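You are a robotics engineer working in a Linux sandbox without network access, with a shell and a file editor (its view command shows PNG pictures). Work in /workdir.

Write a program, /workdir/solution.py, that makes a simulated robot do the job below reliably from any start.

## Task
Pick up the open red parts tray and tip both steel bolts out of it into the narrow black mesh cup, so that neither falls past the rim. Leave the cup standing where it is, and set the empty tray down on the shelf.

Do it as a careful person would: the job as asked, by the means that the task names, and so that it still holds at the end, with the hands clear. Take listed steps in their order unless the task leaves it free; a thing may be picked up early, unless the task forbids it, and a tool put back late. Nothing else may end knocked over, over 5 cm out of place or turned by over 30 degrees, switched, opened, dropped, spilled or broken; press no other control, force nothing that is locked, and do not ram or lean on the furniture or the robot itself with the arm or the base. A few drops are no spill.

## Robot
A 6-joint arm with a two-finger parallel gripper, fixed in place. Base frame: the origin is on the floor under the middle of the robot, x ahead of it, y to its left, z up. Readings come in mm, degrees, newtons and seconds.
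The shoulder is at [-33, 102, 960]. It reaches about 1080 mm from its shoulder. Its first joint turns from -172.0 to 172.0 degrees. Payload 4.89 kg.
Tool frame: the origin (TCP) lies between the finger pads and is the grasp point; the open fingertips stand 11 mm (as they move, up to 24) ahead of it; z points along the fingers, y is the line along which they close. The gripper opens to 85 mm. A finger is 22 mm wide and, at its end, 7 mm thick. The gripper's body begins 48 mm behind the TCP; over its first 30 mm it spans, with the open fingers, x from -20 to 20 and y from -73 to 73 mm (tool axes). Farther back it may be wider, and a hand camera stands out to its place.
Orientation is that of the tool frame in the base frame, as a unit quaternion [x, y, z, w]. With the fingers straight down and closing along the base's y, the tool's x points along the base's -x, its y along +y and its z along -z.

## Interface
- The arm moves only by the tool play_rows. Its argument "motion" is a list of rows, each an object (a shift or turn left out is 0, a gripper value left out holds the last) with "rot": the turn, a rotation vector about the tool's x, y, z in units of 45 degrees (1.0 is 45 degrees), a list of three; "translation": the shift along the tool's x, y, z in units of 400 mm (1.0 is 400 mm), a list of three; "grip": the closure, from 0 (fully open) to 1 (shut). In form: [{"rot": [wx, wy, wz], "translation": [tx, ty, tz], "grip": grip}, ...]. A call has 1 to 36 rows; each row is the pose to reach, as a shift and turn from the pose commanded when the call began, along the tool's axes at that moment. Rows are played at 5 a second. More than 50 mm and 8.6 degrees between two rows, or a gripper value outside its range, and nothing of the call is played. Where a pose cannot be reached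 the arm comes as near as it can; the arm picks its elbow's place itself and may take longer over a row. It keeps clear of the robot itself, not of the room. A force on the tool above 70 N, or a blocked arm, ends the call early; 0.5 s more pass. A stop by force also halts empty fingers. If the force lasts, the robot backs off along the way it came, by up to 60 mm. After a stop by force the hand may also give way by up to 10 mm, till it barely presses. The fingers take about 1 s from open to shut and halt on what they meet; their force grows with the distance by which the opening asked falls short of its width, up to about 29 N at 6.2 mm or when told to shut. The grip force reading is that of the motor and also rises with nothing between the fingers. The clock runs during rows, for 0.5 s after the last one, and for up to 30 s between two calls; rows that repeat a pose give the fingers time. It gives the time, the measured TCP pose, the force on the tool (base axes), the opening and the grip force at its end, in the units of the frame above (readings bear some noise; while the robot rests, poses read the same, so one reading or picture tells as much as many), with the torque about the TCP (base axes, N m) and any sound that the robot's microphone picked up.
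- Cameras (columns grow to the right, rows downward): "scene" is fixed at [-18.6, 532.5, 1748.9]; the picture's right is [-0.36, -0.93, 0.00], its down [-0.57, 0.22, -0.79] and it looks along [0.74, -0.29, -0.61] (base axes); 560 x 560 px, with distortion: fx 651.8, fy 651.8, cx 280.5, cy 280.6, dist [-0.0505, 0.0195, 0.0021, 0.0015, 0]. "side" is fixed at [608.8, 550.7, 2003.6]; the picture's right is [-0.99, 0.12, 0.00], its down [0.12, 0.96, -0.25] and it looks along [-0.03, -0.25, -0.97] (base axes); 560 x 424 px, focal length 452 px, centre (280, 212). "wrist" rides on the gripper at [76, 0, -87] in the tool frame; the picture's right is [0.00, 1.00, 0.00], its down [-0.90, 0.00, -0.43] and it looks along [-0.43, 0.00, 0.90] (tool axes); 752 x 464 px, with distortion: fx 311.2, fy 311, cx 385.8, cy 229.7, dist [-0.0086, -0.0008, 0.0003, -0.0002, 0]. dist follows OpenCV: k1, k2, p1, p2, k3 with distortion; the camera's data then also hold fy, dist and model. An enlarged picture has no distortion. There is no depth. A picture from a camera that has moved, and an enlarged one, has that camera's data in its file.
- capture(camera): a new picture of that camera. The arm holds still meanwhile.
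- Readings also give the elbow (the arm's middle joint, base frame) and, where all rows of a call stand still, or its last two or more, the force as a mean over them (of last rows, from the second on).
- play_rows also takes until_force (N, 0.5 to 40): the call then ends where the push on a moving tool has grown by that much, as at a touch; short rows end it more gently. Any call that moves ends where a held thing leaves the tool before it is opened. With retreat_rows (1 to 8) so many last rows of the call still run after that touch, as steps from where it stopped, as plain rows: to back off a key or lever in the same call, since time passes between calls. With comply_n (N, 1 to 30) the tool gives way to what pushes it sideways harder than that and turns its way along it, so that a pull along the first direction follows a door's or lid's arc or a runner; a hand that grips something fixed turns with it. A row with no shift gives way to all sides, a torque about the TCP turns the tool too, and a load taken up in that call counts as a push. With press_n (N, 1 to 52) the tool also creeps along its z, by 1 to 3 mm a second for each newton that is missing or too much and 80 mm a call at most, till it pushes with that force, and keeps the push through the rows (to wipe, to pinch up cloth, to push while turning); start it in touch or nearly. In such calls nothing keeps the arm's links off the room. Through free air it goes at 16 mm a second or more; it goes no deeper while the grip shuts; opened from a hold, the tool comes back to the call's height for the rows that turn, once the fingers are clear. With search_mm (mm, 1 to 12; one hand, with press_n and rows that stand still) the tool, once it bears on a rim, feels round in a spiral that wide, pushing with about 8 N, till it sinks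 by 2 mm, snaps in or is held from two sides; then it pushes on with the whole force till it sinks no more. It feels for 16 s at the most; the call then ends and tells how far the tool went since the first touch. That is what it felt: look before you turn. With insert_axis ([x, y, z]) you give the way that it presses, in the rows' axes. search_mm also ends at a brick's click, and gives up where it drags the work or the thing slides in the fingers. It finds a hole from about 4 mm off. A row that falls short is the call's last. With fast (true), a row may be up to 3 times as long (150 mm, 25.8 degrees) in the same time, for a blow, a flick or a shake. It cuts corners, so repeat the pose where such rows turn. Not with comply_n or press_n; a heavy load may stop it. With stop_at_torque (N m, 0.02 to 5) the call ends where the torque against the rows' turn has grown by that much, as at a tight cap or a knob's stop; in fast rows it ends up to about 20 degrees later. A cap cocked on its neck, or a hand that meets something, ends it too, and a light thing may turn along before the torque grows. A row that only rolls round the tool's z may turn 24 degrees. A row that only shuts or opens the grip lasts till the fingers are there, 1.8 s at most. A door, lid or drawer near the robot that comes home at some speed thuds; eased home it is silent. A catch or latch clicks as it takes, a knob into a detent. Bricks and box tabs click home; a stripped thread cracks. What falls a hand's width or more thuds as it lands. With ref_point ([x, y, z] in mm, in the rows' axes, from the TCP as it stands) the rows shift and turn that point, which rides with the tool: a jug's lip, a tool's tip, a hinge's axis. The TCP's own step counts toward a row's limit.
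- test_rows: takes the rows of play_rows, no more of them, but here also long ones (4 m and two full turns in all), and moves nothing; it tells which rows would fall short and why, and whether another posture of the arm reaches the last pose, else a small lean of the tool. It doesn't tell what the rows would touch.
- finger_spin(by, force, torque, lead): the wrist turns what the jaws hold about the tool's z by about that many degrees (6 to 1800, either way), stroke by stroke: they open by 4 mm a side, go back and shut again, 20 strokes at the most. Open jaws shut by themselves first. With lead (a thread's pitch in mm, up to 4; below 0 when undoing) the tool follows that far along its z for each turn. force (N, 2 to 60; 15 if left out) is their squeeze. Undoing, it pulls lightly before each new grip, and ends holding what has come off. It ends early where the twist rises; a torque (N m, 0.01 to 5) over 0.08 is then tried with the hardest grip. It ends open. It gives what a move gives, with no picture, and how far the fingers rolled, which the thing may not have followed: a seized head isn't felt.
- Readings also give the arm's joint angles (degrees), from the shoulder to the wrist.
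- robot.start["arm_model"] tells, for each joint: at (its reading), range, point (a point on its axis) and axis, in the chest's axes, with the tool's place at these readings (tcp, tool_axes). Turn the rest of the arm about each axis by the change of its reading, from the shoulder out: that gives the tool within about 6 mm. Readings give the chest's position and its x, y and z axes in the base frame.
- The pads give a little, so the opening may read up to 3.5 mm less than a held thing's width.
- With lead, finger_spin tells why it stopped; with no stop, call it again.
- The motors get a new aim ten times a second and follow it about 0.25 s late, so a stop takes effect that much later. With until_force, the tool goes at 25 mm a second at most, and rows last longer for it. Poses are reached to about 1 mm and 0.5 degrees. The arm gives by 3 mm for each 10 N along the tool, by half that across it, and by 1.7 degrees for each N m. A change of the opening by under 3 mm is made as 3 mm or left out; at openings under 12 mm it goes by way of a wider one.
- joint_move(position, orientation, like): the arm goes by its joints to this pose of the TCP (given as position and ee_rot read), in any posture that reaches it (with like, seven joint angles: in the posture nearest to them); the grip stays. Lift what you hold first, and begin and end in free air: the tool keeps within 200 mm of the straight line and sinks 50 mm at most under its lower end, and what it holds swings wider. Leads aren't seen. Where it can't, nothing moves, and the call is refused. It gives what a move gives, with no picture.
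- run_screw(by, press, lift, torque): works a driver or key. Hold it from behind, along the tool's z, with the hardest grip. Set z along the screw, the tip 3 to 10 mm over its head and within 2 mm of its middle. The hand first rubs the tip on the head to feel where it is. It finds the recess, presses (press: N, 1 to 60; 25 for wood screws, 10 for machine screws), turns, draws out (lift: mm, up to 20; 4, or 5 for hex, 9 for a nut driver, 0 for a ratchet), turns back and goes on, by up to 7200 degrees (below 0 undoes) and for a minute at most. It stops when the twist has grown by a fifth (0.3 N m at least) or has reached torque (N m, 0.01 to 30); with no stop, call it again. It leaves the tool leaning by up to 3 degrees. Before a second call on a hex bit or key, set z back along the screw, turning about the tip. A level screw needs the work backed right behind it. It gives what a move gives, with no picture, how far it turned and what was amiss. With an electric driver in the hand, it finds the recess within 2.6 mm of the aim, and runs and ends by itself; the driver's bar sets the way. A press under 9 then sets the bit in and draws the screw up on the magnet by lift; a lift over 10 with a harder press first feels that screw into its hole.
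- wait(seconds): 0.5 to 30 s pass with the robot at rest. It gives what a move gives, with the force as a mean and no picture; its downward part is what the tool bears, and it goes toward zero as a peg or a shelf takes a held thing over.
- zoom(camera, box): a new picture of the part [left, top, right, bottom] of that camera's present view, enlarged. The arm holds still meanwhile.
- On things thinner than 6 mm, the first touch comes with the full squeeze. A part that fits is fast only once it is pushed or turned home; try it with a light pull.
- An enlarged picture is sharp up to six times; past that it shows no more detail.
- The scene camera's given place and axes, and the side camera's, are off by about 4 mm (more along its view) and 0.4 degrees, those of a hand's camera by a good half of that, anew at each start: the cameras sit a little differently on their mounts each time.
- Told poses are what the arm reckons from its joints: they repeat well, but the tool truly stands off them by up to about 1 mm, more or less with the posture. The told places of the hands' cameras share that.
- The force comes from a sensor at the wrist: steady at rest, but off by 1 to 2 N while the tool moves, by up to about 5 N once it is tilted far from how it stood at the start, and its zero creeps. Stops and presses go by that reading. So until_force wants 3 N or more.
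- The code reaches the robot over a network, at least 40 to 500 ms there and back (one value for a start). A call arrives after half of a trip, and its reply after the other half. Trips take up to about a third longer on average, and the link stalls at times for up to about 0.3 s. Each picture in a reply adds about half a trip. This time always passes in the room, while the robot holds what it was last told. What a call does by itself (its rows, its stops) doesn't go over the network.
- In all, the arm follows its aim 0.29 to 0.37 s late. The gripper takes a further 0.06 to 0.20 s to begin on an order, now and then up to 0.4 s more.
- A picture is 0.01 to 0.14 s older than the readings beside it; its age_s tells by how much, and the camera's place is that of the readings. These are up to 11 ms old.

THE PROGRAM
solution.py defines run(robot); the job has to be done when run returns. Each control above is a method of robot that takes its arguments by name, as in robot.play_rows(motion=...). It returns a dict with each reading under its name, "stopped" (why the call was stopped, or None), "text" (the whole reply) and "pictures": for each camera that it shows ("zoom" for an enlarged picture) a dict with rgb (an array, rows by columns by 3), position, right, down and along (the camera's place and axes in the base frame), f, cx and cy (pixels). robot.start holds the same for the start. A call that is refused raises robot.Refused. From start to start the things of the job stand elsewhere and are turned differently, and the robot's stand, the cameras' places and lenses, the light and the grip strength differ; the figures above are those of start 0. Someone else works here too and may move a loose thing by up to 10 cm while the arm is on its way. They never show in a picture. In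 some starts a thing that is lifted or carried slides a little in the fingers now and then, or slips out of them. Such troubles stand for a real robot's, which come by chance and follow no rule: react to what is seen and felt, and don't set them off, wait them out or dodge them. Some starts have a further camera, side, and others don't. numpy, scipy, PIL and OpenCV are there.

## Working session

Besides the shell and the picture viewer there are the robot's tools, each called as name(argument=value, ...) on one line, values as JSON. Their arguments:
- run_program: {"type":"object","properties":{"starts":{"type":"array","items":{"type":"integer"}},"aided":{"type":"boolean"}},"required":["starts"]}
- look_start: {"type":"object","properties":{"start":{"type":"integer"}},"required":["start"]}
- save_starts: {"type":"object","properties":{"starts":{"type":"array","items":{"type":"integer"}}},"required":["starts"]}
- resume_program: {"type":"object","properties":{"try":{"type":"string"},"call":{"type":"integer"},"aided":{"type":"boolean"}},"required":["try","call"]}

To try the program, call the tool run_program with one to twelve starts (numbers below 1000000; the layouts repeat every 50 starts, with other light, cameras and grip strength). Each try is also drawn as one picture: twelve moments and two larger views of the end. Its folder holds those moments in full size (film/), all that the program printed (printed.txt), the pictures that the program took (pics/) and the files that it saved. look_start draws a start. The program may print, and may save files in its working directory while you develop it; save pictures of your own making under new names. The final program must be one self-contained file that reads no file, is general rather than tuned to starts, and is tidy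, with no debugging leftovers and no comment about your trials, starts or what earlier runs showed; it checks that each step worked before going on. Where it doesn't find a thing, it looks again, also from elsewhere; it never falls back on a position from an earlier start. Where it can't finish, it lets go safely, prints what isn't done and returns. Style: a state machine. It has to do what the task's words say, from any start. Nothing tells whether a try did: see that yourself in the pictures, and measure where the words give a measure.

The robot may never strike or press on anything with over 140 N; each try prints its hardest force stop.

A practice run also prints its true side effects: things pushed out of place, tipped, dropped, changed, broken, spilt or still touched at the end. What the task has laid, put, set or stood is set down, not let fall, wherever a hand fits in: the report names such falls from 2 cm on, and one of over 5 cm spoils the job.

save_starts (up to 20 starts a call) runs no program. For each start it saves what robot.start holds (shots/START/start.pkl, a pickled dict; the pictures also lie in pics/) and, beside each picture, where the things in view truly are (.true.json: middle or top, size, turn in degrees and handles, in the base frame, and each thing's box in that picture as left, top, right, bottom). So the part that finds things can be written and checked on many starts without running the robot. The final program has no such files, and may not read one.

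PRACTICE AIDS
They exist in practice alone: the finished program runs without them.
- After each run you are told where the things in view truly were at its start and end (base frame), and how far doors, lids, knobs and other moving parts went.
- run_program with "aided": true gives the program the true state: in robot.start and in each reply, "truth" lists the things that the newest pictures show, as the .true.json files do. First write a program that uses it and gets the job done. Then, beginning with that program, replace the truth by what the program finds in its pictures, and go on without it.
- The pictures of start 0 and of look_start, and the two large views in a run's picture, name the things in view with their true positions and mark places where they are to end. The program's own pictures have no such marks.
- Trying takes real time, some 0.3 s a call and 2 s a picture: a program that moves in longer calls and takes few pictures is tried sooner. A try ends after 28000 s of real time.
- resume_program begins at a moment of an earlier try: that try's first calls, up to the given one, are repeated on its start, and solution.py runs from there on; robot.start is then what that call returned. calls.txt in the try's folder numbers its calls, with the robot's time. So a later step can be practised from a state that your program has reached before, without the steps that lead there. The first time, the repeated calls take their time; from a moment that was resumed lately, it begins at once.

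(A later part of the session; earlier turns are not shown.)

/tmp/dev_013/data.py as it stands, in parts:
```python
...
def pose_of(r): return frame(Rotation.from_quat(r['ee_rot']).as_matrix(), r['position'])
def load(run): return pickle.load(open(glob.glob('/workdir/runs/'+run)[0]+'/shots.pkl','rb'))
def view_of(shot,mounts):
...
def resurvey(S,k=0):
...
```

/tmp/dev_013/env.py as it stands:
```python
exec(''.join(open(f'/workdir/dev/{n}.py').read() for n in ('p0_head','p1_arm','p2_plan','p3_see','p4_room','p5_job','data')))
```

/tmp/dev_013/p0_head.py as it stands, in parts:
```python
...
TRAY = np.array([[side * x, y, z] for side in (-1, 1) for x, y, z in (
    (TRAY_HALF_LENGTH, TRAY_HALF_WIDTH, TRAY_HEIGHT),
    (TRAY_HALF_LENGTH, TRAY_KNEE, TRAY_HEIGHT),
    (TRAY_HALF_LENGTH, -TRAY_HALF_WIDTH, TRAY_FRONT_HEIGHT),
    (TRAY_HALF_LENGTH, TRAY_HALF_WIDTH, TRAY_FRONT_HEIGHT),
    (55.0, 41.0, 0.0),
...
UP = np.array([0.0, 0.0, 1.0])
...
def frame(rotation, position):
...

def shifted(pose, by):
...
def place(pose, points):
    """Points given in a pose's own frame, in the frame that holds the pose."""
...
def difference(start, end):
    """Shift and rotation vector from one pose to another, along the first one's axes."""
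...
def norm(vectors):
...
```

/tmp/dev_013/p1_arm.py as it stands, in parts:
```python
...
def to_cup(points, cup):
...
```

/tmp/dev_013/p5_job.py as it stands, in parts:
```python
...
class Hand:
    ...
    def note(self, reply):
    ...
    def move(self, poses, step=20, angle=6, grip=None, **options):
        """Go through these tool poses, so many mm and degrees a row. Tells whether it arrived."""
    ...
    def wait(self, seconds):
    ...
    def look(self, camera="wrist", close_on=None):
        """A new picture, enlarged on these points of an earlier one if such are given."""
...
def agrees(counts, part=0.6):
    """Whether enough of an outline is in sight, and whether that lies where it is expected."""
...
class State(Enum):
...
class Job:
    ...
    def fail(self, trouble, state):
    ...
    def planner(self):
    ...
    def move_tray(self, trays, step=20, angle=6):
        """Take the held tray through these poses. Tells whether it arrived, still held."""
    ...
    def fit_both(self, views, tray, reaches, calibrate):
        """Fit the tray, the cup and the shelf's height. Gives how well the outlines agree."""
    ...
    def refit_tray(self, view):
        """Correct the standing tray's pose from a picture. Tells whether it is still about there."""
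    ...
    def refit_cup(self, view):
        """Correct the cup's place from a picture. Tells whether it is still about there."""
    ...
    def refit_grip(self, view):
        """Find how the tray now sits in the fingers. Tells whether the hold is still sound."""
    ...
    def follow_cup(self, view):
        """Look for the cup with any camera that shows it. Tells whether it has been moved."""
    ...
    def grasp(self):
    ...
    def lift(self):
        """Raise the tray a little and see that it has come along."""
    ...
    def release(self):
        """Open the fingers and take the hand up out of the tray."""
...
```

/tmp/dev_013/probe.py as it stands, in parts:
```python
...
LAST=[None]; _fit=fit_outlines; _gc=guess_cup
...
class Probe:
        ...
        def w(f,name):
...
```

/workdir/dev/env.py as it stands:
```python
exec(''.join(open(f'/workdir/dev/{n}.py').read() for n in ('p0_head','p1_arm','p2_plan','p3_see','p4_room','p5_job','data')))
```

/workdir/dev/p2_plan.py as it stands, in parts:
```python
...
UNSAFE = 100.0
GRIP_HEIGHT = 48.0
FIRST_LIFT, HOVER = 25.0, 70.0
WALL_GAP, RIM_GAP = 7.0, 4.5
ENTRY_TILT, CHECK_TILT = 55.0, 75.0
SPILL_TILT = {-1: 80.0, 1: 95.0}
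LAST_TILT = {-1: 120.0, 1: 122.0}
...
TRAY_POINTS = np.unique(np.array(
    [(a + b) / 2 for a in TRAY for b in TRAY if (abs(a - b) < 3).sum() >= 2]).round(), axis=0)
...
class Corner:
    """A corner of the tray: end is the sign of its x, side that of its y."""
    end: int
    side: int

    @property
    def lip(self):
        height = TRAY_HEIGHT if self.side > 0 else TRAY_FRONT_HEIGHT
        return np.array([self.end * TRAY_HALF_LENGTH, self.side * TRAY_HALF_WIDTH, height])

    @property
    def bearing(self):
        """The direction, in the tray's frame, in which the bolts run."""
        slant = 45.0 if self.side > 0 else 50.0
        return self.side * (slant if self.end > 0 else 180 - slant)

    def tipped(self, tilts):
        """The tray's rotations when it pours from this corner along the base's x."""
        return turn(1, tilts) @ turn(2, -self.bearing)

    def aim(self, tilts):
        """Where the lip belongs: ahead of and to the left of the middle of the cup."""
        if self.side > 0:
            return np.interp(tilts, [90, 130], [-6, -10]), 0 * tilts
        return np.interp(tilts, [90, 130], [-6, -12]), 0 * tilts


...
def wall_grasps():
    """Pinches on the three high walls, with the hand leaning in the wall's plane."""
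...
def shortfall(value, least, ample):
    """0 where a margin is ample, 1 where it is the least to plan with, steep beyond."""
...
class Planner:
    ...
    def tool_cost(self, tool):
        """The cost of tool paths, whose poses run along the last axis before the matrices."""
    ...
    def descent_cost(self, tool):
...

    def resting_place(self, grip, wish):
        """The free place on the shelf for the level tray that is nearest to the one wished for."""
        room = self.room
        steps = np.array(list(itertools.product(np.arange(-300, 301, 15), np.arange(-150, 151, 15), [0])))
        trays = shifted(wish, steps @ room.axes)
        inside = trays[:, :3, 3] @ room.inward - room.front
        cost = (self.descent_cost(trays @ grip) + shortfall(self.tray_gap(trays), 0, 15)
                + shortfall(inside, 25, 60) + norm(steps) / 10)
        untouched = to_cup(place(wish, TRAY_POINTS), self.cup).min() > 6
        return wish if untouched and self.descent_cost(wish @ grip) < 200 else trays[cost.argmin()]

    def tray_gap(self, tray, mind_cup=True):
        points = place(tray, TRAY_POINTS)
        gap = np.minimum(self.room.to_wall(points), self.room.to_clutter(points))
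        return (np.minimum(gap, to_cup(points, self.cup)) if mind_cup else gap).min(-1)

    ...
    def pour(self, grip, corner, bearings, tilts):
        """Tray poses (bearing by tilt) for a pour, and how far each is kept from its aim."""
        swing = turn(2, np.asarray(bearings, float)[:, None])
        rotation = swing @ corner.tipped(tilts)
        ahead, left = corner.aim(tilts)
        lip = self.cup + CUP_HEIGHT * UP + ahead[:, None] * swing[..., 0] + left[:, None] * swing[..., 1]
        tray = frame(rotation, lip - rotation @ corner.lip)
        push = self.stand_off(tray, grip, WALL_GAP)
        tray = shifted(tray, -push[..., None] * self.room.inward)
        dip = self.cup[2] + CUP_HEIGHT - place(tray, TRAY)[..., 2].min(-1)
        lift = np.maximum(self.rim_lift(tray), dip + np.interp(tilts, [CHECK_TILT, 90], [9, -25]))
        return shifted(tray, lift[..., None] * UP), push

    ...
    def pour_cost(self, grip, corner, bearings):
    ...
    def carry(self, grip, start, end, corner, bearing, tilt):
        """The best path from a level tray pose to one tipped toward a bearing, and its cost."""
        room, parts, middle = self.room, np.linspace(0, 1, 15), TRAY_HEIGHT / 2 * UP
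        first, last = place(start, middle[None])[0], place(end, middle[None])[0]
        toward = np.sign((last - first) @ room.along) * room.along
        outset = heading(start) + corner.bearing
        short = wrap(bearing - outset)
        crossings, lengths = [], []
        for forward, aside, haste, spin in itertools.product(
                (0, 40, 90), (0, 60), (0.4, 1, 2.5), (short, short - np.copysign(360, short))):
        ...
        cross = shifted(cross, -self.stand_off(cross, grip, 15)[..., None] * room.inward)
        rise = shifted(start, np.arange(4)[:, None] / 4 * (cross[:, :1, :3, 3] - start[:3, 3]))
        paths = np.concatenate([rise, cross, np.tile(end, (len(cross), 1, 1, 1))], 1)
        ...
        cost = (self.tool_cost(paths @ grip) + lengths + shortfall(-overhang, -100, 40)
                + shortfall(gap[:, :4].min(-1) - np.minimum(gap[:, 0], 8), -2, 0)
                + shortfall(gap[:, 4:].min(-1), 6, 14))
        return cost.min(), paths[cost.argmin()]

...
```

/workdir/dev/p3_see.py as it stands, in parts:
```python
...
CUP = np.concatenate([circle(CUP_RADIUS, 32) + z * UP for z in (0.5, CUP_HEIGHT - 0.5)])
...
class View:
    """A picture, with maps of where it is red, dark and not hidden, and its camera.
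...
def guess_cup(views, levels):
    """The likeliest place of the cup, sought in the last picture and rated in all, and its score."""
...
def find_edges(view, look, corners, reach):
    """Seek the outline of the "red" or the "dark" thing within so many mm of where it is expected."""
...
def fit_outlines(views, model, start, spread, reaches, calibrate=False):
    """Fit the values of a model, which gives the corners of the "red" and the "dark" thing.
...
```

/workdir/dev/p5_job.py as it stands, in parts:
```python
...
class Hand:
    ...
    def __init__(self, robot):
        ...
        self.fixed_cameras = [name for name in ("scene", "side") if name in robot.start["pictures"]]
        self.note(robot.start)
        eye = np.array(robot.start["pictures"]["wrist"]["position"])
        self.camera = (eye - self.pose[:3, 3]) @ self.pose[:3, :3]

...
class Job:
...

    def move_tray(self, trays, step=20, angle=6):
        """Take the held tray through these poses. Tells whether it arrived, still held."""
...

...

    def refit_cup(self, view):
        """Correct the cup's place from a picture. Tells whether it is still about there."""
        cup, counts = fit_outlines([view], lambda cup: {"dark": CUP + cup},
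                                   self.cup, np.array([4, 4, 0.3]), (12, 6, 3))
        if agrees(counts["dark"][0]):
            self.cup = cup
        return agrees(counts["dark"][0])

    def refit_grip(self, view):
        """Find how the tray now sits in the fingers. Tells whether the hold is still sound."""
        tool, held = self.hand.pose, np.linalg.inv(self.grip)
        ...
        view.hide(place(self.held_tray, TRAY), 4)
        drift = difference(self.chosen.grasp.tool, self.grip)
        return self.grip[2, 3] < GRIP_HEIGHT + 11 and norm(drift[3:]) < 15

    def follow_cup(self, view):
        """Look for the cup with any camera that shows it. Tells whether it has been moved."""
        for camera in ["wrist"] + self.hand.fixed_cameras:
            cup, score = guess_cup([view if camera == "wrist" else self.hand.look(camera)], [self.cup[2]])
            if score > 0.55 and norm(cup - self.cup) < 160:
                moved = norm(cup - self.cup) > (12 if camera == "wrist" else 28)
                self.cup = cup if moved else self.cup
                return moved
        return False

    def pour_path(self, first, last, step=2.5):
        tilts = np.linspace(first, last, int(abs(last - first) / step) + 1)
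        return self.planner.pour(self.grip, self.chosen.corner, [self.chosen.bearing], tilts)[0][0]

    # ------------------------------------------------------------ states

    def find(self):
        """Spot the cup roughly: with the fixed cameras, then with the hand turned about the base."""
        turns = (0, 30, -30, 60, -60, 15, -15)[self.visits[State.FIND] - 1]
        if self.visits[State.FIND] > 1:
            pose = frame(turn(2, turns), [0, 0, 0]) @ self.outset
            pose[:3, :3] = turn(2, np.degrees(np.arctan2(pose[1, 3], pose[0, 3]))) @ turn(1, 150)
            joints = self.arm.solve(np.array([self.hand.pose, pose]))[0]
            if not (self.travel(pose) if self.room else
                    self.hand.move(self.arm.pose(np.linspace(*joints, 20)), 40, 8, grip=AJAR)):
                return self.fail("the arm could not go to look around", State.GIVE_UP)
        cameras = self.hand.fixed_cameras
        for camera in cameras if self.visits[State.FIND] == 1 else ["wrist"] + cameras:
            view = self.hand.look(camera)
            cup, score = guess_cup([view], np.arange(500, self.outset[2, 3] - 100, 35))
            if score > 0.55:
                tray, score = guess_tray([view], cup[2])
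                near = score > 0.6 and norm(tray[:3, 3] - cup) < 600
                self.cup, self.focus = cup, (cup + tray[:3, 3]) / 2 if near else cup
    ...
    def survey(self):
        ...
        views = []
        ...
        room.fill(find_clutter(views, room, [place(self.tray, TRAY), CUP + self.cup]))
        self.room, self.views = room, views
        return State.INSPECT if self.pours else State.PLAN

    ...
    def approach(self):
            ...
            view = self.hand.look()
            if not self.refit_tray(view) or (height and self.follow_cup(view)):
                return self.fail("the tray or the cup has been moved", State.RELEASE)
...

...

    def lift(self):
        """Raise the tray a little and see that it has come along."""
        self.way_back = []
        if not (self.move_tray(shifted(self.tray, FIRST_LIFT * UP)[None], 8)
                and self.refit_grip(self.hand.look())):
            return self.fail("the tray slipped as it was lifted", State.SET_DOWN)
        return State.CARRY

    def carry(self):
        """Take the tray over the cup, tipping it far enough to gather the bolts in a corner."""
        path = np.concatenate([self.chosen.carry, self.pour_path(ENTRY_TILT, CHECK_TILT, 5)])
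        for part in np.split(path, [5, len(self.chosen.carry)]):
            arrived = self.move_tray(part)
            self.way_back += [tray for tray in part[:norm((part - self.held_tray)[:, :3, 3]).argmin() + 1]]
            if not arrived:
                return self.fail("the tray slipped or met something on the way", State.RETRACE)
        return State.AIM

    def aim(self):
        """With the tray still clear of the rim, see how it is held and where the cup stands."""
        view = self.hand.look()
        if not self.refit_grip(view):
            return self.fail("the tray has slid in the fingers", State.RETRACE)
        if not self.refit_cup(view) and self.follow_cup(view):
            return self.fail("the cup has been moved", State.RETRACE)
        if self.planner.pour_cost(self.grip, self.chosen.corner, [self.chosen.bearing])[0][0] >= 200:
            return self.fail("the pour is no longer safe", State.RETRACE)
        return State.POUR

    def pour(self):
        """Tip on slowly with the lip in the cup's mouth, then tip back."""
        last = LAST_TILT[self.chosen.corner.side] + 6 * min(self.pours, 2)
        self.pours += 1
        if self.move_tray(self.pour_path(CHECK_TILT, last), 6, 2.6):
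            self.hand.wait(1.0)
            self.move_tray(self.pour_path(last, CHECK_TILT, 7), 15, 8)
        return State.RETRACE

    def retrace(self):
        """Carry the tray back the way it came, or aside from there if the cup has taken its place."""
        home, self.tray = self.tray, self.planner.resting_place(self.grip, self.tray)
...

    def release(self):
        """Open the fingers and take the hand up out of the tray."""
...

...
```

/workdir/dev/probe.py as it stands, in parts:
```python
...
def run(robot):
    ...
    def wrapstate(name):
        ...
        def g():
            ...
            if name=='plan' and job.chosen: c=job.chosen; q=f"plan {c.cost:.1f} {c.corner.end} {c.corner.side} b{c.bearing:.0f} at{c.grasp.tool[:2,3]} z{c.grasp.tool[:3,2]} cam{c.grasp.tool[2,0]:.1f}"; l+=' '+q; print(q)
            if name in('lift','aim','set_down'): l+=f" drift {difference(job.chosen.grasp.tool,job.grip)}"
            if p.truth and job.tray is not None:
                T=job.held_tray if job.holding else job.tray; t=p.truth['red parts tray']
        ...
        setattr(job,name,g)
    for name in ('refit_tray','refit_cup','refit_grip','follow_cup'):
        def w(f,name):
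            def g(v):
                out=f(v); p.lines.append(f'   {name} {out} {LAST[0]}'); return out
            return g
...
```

```bash
cd /workdir; cat > /tmp/ed.py <<'E'
def sub(f,a,b):
    s=open(f).read(); assert s.count(a)==1,(f,a,s.count(a)); open(f,'w').write(s.replace(a,b))
def between(f,a,b,new):
    s=open(f).read(); i=s.index(a); j=s.index(b,i) if b else len(s); open(f,'w').write(s[:i]+new+s[j:])
J='/workdir/dev/p5_job.py'; P='/workdir/dev/p2_plan.py'; SEE='/workdir/dev/p3_see.py'; R='/workdir/dev/p4_room.py'; A='/workdir/dev/p1_arm.py'; H='/workdir/dev/p0_head.py'
E
python3 - <<'E'
exec(open('/tmp/ed.py').read())
sub(P,'ENTRY_TILT, CHECK_TILT = 55.0, 75.0','ENTRY_TILT, DIP_TILT = 55.0, 75.0')
sub(P,'[CHECK_TILT, 90]','[DIP_TILT, 90]')
between(P,'    def resting_place(','    def tray_gap','''    def way_down(self, grip, way):
        """A way down for the level tray: this one or, if the cup is in it, one to a free place."""
        if to_cup(place(way, TRAY_POINTS), self.cup).min() > 8 and self.tool_cost(way @ grip) < UNSAFE:
            return way
        room = self.room
        steps = np.array(list(itertools.product(np.arange(-300, 301, 15), np.arange(-150, 151, 15), [0])))
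        trays = shifted(way[-1], steps @ room.axes)
        inside = trays[:, :3, 3] @ room.inward - room.front
        cost = (self.descent_cost(trays @ grip) + shortfall(self.tray_gap(trays), 5, 20)
                + shortfall(inside, 30, 60) + norm(steps) / 100)
        heights = np.array([[way[0, 2, 3] - way[-1, 2, 3]], [FIRST_LIFT], [0]])
        return shifted(trays[cost.argmin()], heights * UP)

''')
between(J,'    def move_tray(','    @property\n    def held_tray','''    def move_tray(self, trays, step=20, angle=6, **options):
        """Take the held tray through these poses. Tells whether it arrived, still held.

        The hand leans to make up for a slide only where the arm has the room for it.
        """
        leaning = trays @ self.grip
        as_planned = frame((trays @ self.chosen.grasp.tool)[:, :3, :3], leaning[:, :3, 3])
        cost, planned_cost = self.planner.tool_cost(np.array([leaning, as_planned]))
        tools = leaning if cost < planned_cost + 10 else as_planned
        return self.hand.move(tools, step, angle, **options) and self.hand.pinches_wall

''')
between(J,'    def refit_cup(','    def refit_grip','''    def refit_cup(self, view):
        """Correct the cup's place from a picture. Tells whether it is still about there."""
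        cup, counts = fit_outlines([view], lambda cup: {"dark": CUP + cup},
                                   self.cup, np.array([6, 6, 0.3]), (18, 10, 5, 3))
        found = agrees(counts["dark"][0], 0.5)
        if found and norm(cup - self.cup) > 3:
            self.cup = cup
        return found

''')
between(J,'        drift = difference(self.chosen','    # ------------------------------------------------------------ states','''        drift = difference(self.chosen.grasp.tool, self.grip)
        return self.grip[2, 3] < GRIP_HEIGHT + 15 and norm(drift[3:]) < 22

    def cup_in_place(self, view):
        """Check on the cup in a wrist picture, else with the fixed cameras. Follows it if it has gone."""
        views = []
        for camera in ["wrist"] + self.hand.fixed_cameras:
            views.append(self.hand.look(camera) if views else view)
            if self.refit_cup(views[-1]):
                return True
        for other in views:
            cup, score = guess_cup([other], [self.cup[2]])
            if score > 0.55 and 20 < norm(cup - self.cup) < 160:
                self.cup = cup
                return False
        hidden = find_edges(view, "dark", CUP + self.cup, 3).in_sight < 40
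        return hidden or self.visits[State.PLAN] > 3

    def hindrance(self):
        """Look at the held tray and the cup. Tells what stands in the way of the pour, if anything."""
        view = self.hand.look()
        if not self.refit_grip(view):
            return "the tray has slipped in the fingers"
        if not self.cup_in_place(view):
            return "the cup has been moved"
        if self.planner.pour_cost(self.grip, self.chosen.corner, [self.chosen.bearing])[0][0] >= UNSAFE:
            return "the pour is no longer safe"
        return None

    def tip(self, first, last, step, angle):
        """Tip the tray from one tilt to another with its lip over the cup."""
        tilts = np.linspace(first, last, int(abs(last - first) / angle) + 2)
        trays = self.planner.pour(self.grip, self.chosen.corner, [self.chosen.bearing], tilts)[0][0]
        return self.move_tray(trays, step, angle)

''')
sub(J,'''        self.room, self.views = room, views
''','''        if not self.views:
            things = {"red": place(self.tray, TRAY), "dark": CUP + self.cup}
            for view in self.hand.first_views:
                fit_outlines([view], lambda _: things, np.zeros(0), np.zeros(0), (24, 12, 6), True)
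        self.room, self.views = room, views
''')
sub(J,'''        self.note(robot.start)
''','''        self.first_views = [View(name, robot.start["pictures"][name], self.mounts)
                            for name in self.fixed_cameras]
        self.note(robot.start)
''')
sub(J,'if not self.refit_tray(view) or (height and self.follow_cup(view)):','if not self.refit_tray(view) or (height and not self.cup_in_place(view)):')
between(J,'    def lift(self):','    def release(self):','''    def lift(self):
        """Raise the tray a little and see that it has come along."""
        self.way_back = [self.tray, self.chosen.carry[0]]
        if not self.move_tray(self.chosen.carry[:1], 8):
            return self.fail("the tray slipped as it was lifted", State.SET_DOWN)
        hindrance = self.hindrance()
        return self.fail(hindrance, State.SET_DOWN) if hindrance else State.CARRY

    def carry(self):
        """Take the tray over the cup, tipping it far enough to gather the bolts in a corner."""
        for part in np.split(self.chosen.carry[1:], [RISE_POSES]):
            arrived = self.move_tray(part)
            self.way_back += list(part[:norm((part - self.held_tray)[:, :3, 3]).argmin() + 1])
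            if not arrived:
                return self.fail("the tray slipped or met something on the way", State.RETRACE)
        return State.AIM

    def aim(self):
        hindrance = self.hindrance()
        return self.fail(hindrance, State.RETRACE) if hindrance else State.POUR

    def pour(self):
        """Tip on slowly in stages, aiming anew after each, and then tip back."""
        last = LAST_TILT[self.chosen.corner.side] + 6 * min(self.pours, 2)
        self.pours += 1
        tilt, hindrance = ENTRY_TILT, None
        for goal in (*POUR_STAGES, last):
            if not self.tip(tilt, goal, 6, 2.6):
                hindrance = "the tray slipped or met something over the cup"
                break
            tilt = goal
            hindrance = self.hindrance() if tilt < last else None
            if hindrance:
                break
        self.hand.wait(1.0)
        if self.hand.pinches_wall:
            self.tip(tilt, ENTRY_TILT, 15, 8)
        return self.fail(hindrance, State.RETRACE) if hindrance else State.RETRACE

    def retrace(self):
        """Carry the tray back the way it came, until it is level and high over its place."""
        path, self.way_back = self.way_back[:RISE_POSES:-1], self.way_back[:RISE_POSES + 2]
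        if path and self.hand.pinches_wall and not self.move_tray(np.array(path), 25, 7):
            return self.fail("the tray slipped or met something on the way back", State.SET_DOWN)
        return State.SET_DOWN

    def set_down(self):
        """Lower the tray until the shelf takes it."""
        if not self.hand.pinches_wall:
            return State.RELEASE
        view = self.hand.look()
        self.refit_grip(view)
        self.cup_in_place(view)
        way = self.planner.way_down(self.chosen.grasp.tool, np.array(self.way_back[::-1]))
        self.tray, self.way_back = way[-1], [way[-1], way[-2]]
        if self.move_tray(way[:-1]):
            self.move_tray(shifted(self.tray, -10 * UP)[None], 3, 3, until_force=4)
        height = place(self.held_tray, TRAY)[:, 2].min() - self.room.level
        aloft = self.hand.pinches_wall and height > (40 if "blocked" in str(self.hand.stopped) else 8)
        if aloft and self.visits[State.SET_DOWN] < self.visits[State.LIFT] + 3:
            return self.fail("the tray was stopped above the shelf", State.SET_DOWN)
        return State.RELEASE

''')
sub(P,'FIRST_LIFT, HOVER = 25.0, 70.0\n','FIRST_LIFT, HOVER = 25.0, 70.0\nRISE_POSES = 4\n')
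sub(P,'SPILL_TILT = {','POUR_STAGES = (68.0, 80.0, 92.0, 105.0)\nSPILL_TILT = {')
sub(P,'''        rise = shifted(start, np.arange(4)[:, None] / 4 * (cross[:, :1, :3, 3] - start[:3, 3]))''','''        climb = (cross[:, :1, :3, 3] - start[:3, 3]) / RISE_POSES
        rise = shifted(start, np.arange(RISE_POSES)[:, None] * climb)''')
sub(P,'gap[:, :4].min','gap[:, :RISE_POSES].min'); sub(P,'gap[:, 4:].min','gap[:, RISE_POSES:].min')
PR='/workdir/dev/probe.py'
sub(PR,"'follow_cup'","'cup_in_place'")
sub(PR,"p.lines.append(f'   {name} {out} {LAST[0]}'); return out","p.lines.append(f'   {name} {v.camera} {out} {LAST[0]}'+(f' {difference(job.chosen.grasp.tool,job.grip)}' if name=='refit_grip' else f' {job.cup}' if name=='refit_cup' else '')) if name!='cup_in_place' or not out else 0; return out")
sub(PR,"            if name in('lift','aim','set_down'): l+=f\" drift {difference(job.chosen.grasp.tool,job.grip)}\"\n","")
E
./build.sh probe
cat > /tmp/t1.py <<'E'
exec(open('/tmp/ov.py').read())
import os
runs=sorted(os.path.basename(r) for r in glob.glob('/workdir/runs/01[123]_*'))[int(sys.argv[1])::2]
for r in runs:
    S=load(r); job,V,occ,ok=resurvey(S)
    things = {"red": place(job.tray, TRAY), "dark": CUP + job.cup}; cal=[]
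    for view in job.hand.first_views:
        c=fit_outlines([view], lambda _: things, np.zeros(0), np.zeros(0), (24, 12, 6), True)[1]; cal+=[x[0].tolist() for x in c.values()]
    L=[s for s in S if s[0]=='lift'][0]; iL=[i for i,s in enumerate(S) if s is L][0]
    ap=[s for s in S[:iL] if s[0]=='approach' and s[1]=='wrist'][-3:]; oks=[]
    for s in ap: v=view_of(s,job.hand.mounts); oks.append(int(job.refit_tray(v))); V.append(v)
    job.fit_both(V,job.tray,(5,3,2),True); out=f'{r} {int(ok)}{oks} {cal} '
    tr={t['name']:t for t in S[2][2].get('truth',[])}
    if 'pen pot' in tr: out+=f"ERR {place(job.tray,np.array([[0,0,26.2]]))[0]-tr['red parts tray']['centre']} {job.cup+49*UP-tr['pen pot']['centre']}"
    g=np.linalg.inv(job.tray)@pose_of(ap[-1][2]); g=min(wall_grasps(),key=lambda w:norm(difference(w.tool,g))); job.chosen=types.SimpleNamespace(grasp=g); job.grip=g.tool; cup=job.cup.copy()
    out+=f' cam{g.tool[2,0]:.1f}\n   '
    for s in S[iL:]:
        if s[0] in('survey','inspect'): break
        job.hand.note(s[2]); v=view_of(s,job.hand.mounts)
        if s[1]=='wrist': out+=f"{s[0][0]}{int(job.refit_grip(v))}{difference(g.tool,job.grip)[[0,2,4]]} "
        if s[0]!='set_down': job.cup=cup; out+=f"{s[1][0]}{int(job.refit_cup(v))}{(job.cup-cup)[:2].round()} "
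    print(' '.join(x for x in out.split(' ') if x)[:330])
E
(python3 /tmp/t1.py 0 > /tmp/a.txt 2>&1 &); python3 /tmp/t1.py 1 > /tmp/b.txt 2>&1; sleep 10; cat /tmp/a.txt /tmp/b.txt
```

```text
011_start5 1[1, 1] [[132, 133], [111, 111], [132, 134], [79, 87]] ERR [-1.3 0.4 -0.4] [-1.5 0.1 -0.6] cam0.3
 l1[ 0.8 0.5 -0.4] w0[0. 0.] a1[-0.8 0.3 -0.3] w1[0. 0.] s1[-0.7 1.2 -0.3]
012_start11 1[1, 1, 1] [[143, 143], [118, 118], [135, 136], [88, 94]] ERR [-0.4 -1.2 -0.4] [ 0.7 -1.1 -0.6] cam0.8
 l1[ 0.6 -2.1 -2.7] w0[0. 0.] a1[ 2.7 -2.3 -5.5] w1[0. 0.] s1[ 4.3 -3.9 -8.1]
012_start14 1[1, 1, 1] [[137, 137], [106, 112], [137, 137], [103, 104]] ERR [ 1.9 -1.6 -0.6] [ 0.3 -2.1 -0.8] cam-0.8
 l1[-0.7 -0.8 0.2] w1[0. 0.] a1[ 1. -0.2 0.5] w0[0. 0.] s1[0. 0.] s1[-0.4 -1. 0. ]
012_start19 1[1, 1, 1] [[123, 135], [122, 122], [140, 140], [97, 98]] ERR [ 0.8 0.7 -0.3] [ 1.5 1.2 -0.5] cam0.8
 l1[-0.7 -1.8 -0.5] w0[0. 0.] a1[-0.7 -1.2 -0.3] w1[0. 0.] s1[0. 0.] s1[-0.9 -1.5 -0.6]
013_start50 1[1, 1, 1] [[134, 134], [118, 118], [137, 138], [103, 105]] cam0.8
 l1[-1.1 -0.5 -0.2] w0[0. 0.] a1[-2.5 -0.2 -0.3] w1[0. 0.] s1[-1.3 0.2 0.1]
013_start52 1[1, 1, 1] [[138, 138], [104, 116], [135, 137], [94, 94]] cam0.8
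 l1[-0.1 -0.9 -0. ] w0[0. 0.] a1[ 0.7 -1.1 0. ] w1[0. 0.] s1[-1. -2.4 -3.9]
013_start54 1[1, 1, 1] [[138, 140], [120, 121], [139, 140], [101, 102]] cam0.8
 l1[-2.3 -2.3 -0.2] w0[0. 0.] a1[-1.4 -3.5 0.3] w1[0. 0.] s1[ 0.5 -3.5 -1.5]
013_start58 1[1, 1, 1] [[134, 134], [121, 121], [138, 138], [96, 98]] cam0.8
 l1[-1.3 -2.9 -0.3] w1[-3. 0.] a1[-0.9 -2.4 -0.5] w1[0. 0.] s1[-1.5 -2.7 -0.2]
013_start60 1[1, 1, 1] [[130, 131], [116, 117], [135, 136], [88, 94]] cam0.8
 l1[-0. -0.1 -0. ] w0[0. 0.] a1[-0. 0.9 -0.1] w1[-2. 2.] s1[ 0.1 0.1 -0.2]
013_start65 1[1, 1, 1] [[133, 134], [118, 118], [137, 139], [103, 103]] cam0.8
 l1[-1.1 -2.4 -0.1] w1[-4. 0.] a1[-1. -2.7 -0.1] w1[0. 0.] s1[ 1.1 -3.2 -3.1]
011_start7 1[1, 1] [[139, 139], [119, 120], [134, 135], [98, 98]] ERR [1.6 0.3 0. ] [ 1.5 -0.8 -0.2] cam0.8
 l1[-0.1 -2.3 0.2] w1[0. 0.] a1[ 2.7 -2. -2.5] w1[0. 0.] s1[ 1.6 -2.3 -3.2]
012_start13 1[1, 1, 1] [[133, 140], [108, 117], [136, 136], [103, 103]] ERR [-0.3 0.2 -0.5] [-0.3 -0.9 -0.7] cam-0.3
 l1[-0.4 0.5 -0.4] w0[0. 0.] a1[ 0.8 0.3 -0.7] w1[0. 0.] s1[-0.1 0.7 -0.8]
012_start16 1[1, 1, 1] [[122, 145], [108, 108], [127, 136], [102, 102]] ERR [-0.8 2.5 -0.3] [ 0.8 2.6 -0.5] cam-0.8
 l1[ 0.3 -0.6 -0.4] w0[0. 0.] a1[-0.6 1.4 -0. ] w0[0. 0.] s1[0. 0.] s1[-0.1 -0.5 -0.5]
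012_start57 1[1, 1, 1] [[133, 134], [112, 112], [137, 138], [106, 106]] ERR [ 0.3 -1. -0.6] [ 0.1 -1.1 -0.8] cam0.8
 l1[-0.5 -2.1 0.2] w1[0. 0.] a1[ 0.4 -2.8 0.1] w1[0. 0.] s1[-0.6 -2.4 0.1]
013_start51 1[1, 1, 1] [[132, 143], [110, 110], [134, 135], [99, 100]] cam0.5
 l1[ 1.3 -0. 0.2] w0[0. 0.] a1[3.2 1.3 0.1] w0[0. 0.] s0[0. 0.] s1[ 2.8 -3.2 0.4]
013_start53 1[1, 1, 1] [[136, 136], [114, 116], [138, 138], [69, 91]] cam0.5
 l1[0.4 1.3 0.2] w1[-1. 5.] a1[ 5.4 0.3 -8.9] w1[0. 0.] s1[ 3.8 -3.5 -12. ]
013_start56 1[1, 1, 1] [[132, 133], [104, 111], [125, 134], [113, 113]] cam0.8
 l1[-0.3 -1.6 -0.2] w0[0. 0.] a1[ 3.3 -6.2 -6. ] w1[0. 0.] s1[ 9.7 -6.6 -12.8]
013_start59 1[1, 1, 1] [[134, 134], [101, 103], [138, 142], [113, 113]] cam0.8
 l1[0.1 0.4 0. ] w0[0. 0.] a1[ 1.1 -0.6 -0.1] w1[0. 0.] s1[-0.1 0.5 0. ]
013_start62 1[1, 1, 1] [[137, 137], [100, 113], [124, 134], [109, 109]] cam0.8
 l1[-0.4 -1.4 -0. ] w1[0. 0.] a1[-1.2 -0.2 -0. ] w1[0. 0.] s0[0. 0.] s0[0. 0.] s1[ 0.2 -0.9 -2.1]
013_start67 1[1, 1, 1] [[141, 142], [116, 118], [135, 136], [97, 97]] cam-0.8
 l1[ 0.1 0.2 -1.3] w1[-4. 1.] a1[ 1.5 -1.8 2.8] w1[0. 0.] s1[ 1.1 -5.5 -0.3] s1[ 1. -5.4 -0.3] s1[ 1.1 -7.2 0.6] s1[ 1.4 -8.5 1.8] s1[ 0.9 -5.1 0.2] s1[ 0.9 -3.6 -0.1] s1[ 1.1 -4.8 1.1]
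```

```bash
cd /workdir; cat > /tmp/t2.py <<'E'
exec(open('/tmp/ov.py').read())
import os
runs=[r for r in sorted(os.path.basename(r) for r in glob.glob('/workdir/runs/01[23]_*')) if r[-2:] not in('51','67','14')][int(sys.argv[1])::2]
rng=np.random.default_rng(0); res={}; rt={}
for r in runs:
    S=load(r); job,V,occ,ok=resurvey(S)
    things = {"red": place(job.tray, TRAY), "dark": CUP + job.cup}
    for view in job.hand.first_views: fit_outlines([view], lambda _: things, np.zeros(0), np.zeros(0), (24, 12, 6), True)
    ap=[s for s in S if s[0]=='approach' and s[1]=='wrist'][-3:]; T0=job.tray.copy()
    for rad in (6,10,15,25,40,70):
        for k in range(2):
            an=rng.uniform(0,6.28); job.tray=shifted(T0,rad*np.array([np.cos(an),np.sin(an),0])); good=True
            for s in ap[:2]: good=good and job.refit_tray(view_of(s,job.hand.mounts))
            rt.setdefault(rad,[]).append(round(norm(job.tray[:3,3]-T0[:3,3])) if good else 'x')
    job.tray=T0
    g=np.linalg.inv(job.tray)@pose_of(ap[-1][2]); g=min(wall_grasps(),key=lambda w:norm(difference(w.tool,g))); job.chosen=types.SimpleNamespace(grasp=g); job.grip=g.tool; cup=job.cup.copy()
    A=[s for s in S if s[0]=='aim']; job.hand.note(A[0][2]); v=view_of(A[0],job.hand.mounts); job.refit_grip(v)
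    fx={s[1]:view_of(s,job.hand.mounts) for s in A[1:]}; job.hand.fixed_cameras=list(fx); job.hand.look=lambda c: fx[c]
    for rad in (8,15,22,30,50,90):
        for k in range(3):
            an=rng.uniform(0,6.28); job.cup=cup+rad*np.array([np.cos(an),np.sin(an),0]); o=job.cup_in_place(v); e=round(norm(job.cup-cup))
            res.setdefault(rad,[]).append(e if o else 'x' if e<12 else 'X')
for k,v in res.items(): print('cup',k,*v)
for k,v in rt.items(): print('tray',k,*v)
E
(python3 /tmp/t2.py 0 > /tmp/a.txt 2>&1 &); python3 /tmp/t2.py 1 > /tmp/b.txt 2>&1; sleep 10; cat /tmp/a.txt /tmp/b.txt
```

```text
cup 8 3 3 3 1 1 1 2 2 2 1 1 0 2 2 3 2 2 3 3 3 3 1 1 1
cup 15 3 3 3 1 1 1 2 2 2 1 0 X 3 2 2 9 9 23 3 X 2 1 1 1
cup 22 3 3 3 0 1 1 X 2 2 x 27 x x 3 4 25 X 9 x x x x x x
cup 30 x x x x x 1 x x x x x x x x x X X X x x x x x x
cup 50 x x x x x x x x x x x x x x x X X 50 x x x x x x
cup 90 x x x x x x x x x x x x x x x X X 90 x x x x x x
tray 6 2 2 2 2 1 1 1 1 2 3 2 2 1 1 3 3
tray 10 2 2 4 4 x 2 1 1 3 3 x 2 1 1 3 3
tray 15 12 x 11 x x 14 x x x x x x x x x x
tray 25 x 25 x x x x x x x x x x x x x x
tray 40 x x x x x x x x x x x x x x x x
tray 70 x x x x x x x x x x x x x x x x
cup 8 1 1 1 1 1 1 2 2 2 1 1 1 3 3 3 2 2 2 1 1 1
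cup 15 5 15 12 1 9 1 2 2 2 1 1 1 3 3 3 2 2 2 1 1 X
cup 22 22 22 22 0 1 24 2 2 1 2 1 1 2 3 3 x x x X X X
cup 30 30 30 30 0 x 0 x x x x 27 x x x x x x x X X X
cup 50 50 50 50 x x x x x x 46 x x x x x x x x X X X
cup 90 90 90 90 x x x x x x x x x x x x x x x 90 X X
tray 6 1 1 2 2 2 2 0 0 2 2 0 0 2 2
tray 10 1 1 x 2 2 x 0 0 2 x 0 10 x 2
tray 15 x x x x x x x x x x x 15 x x
tray 25 x x x x x x x x x x x x x x
tray 40 x x x x x x x x x x x x x x
tray 70 x x x x x x x x x x x x x x
```

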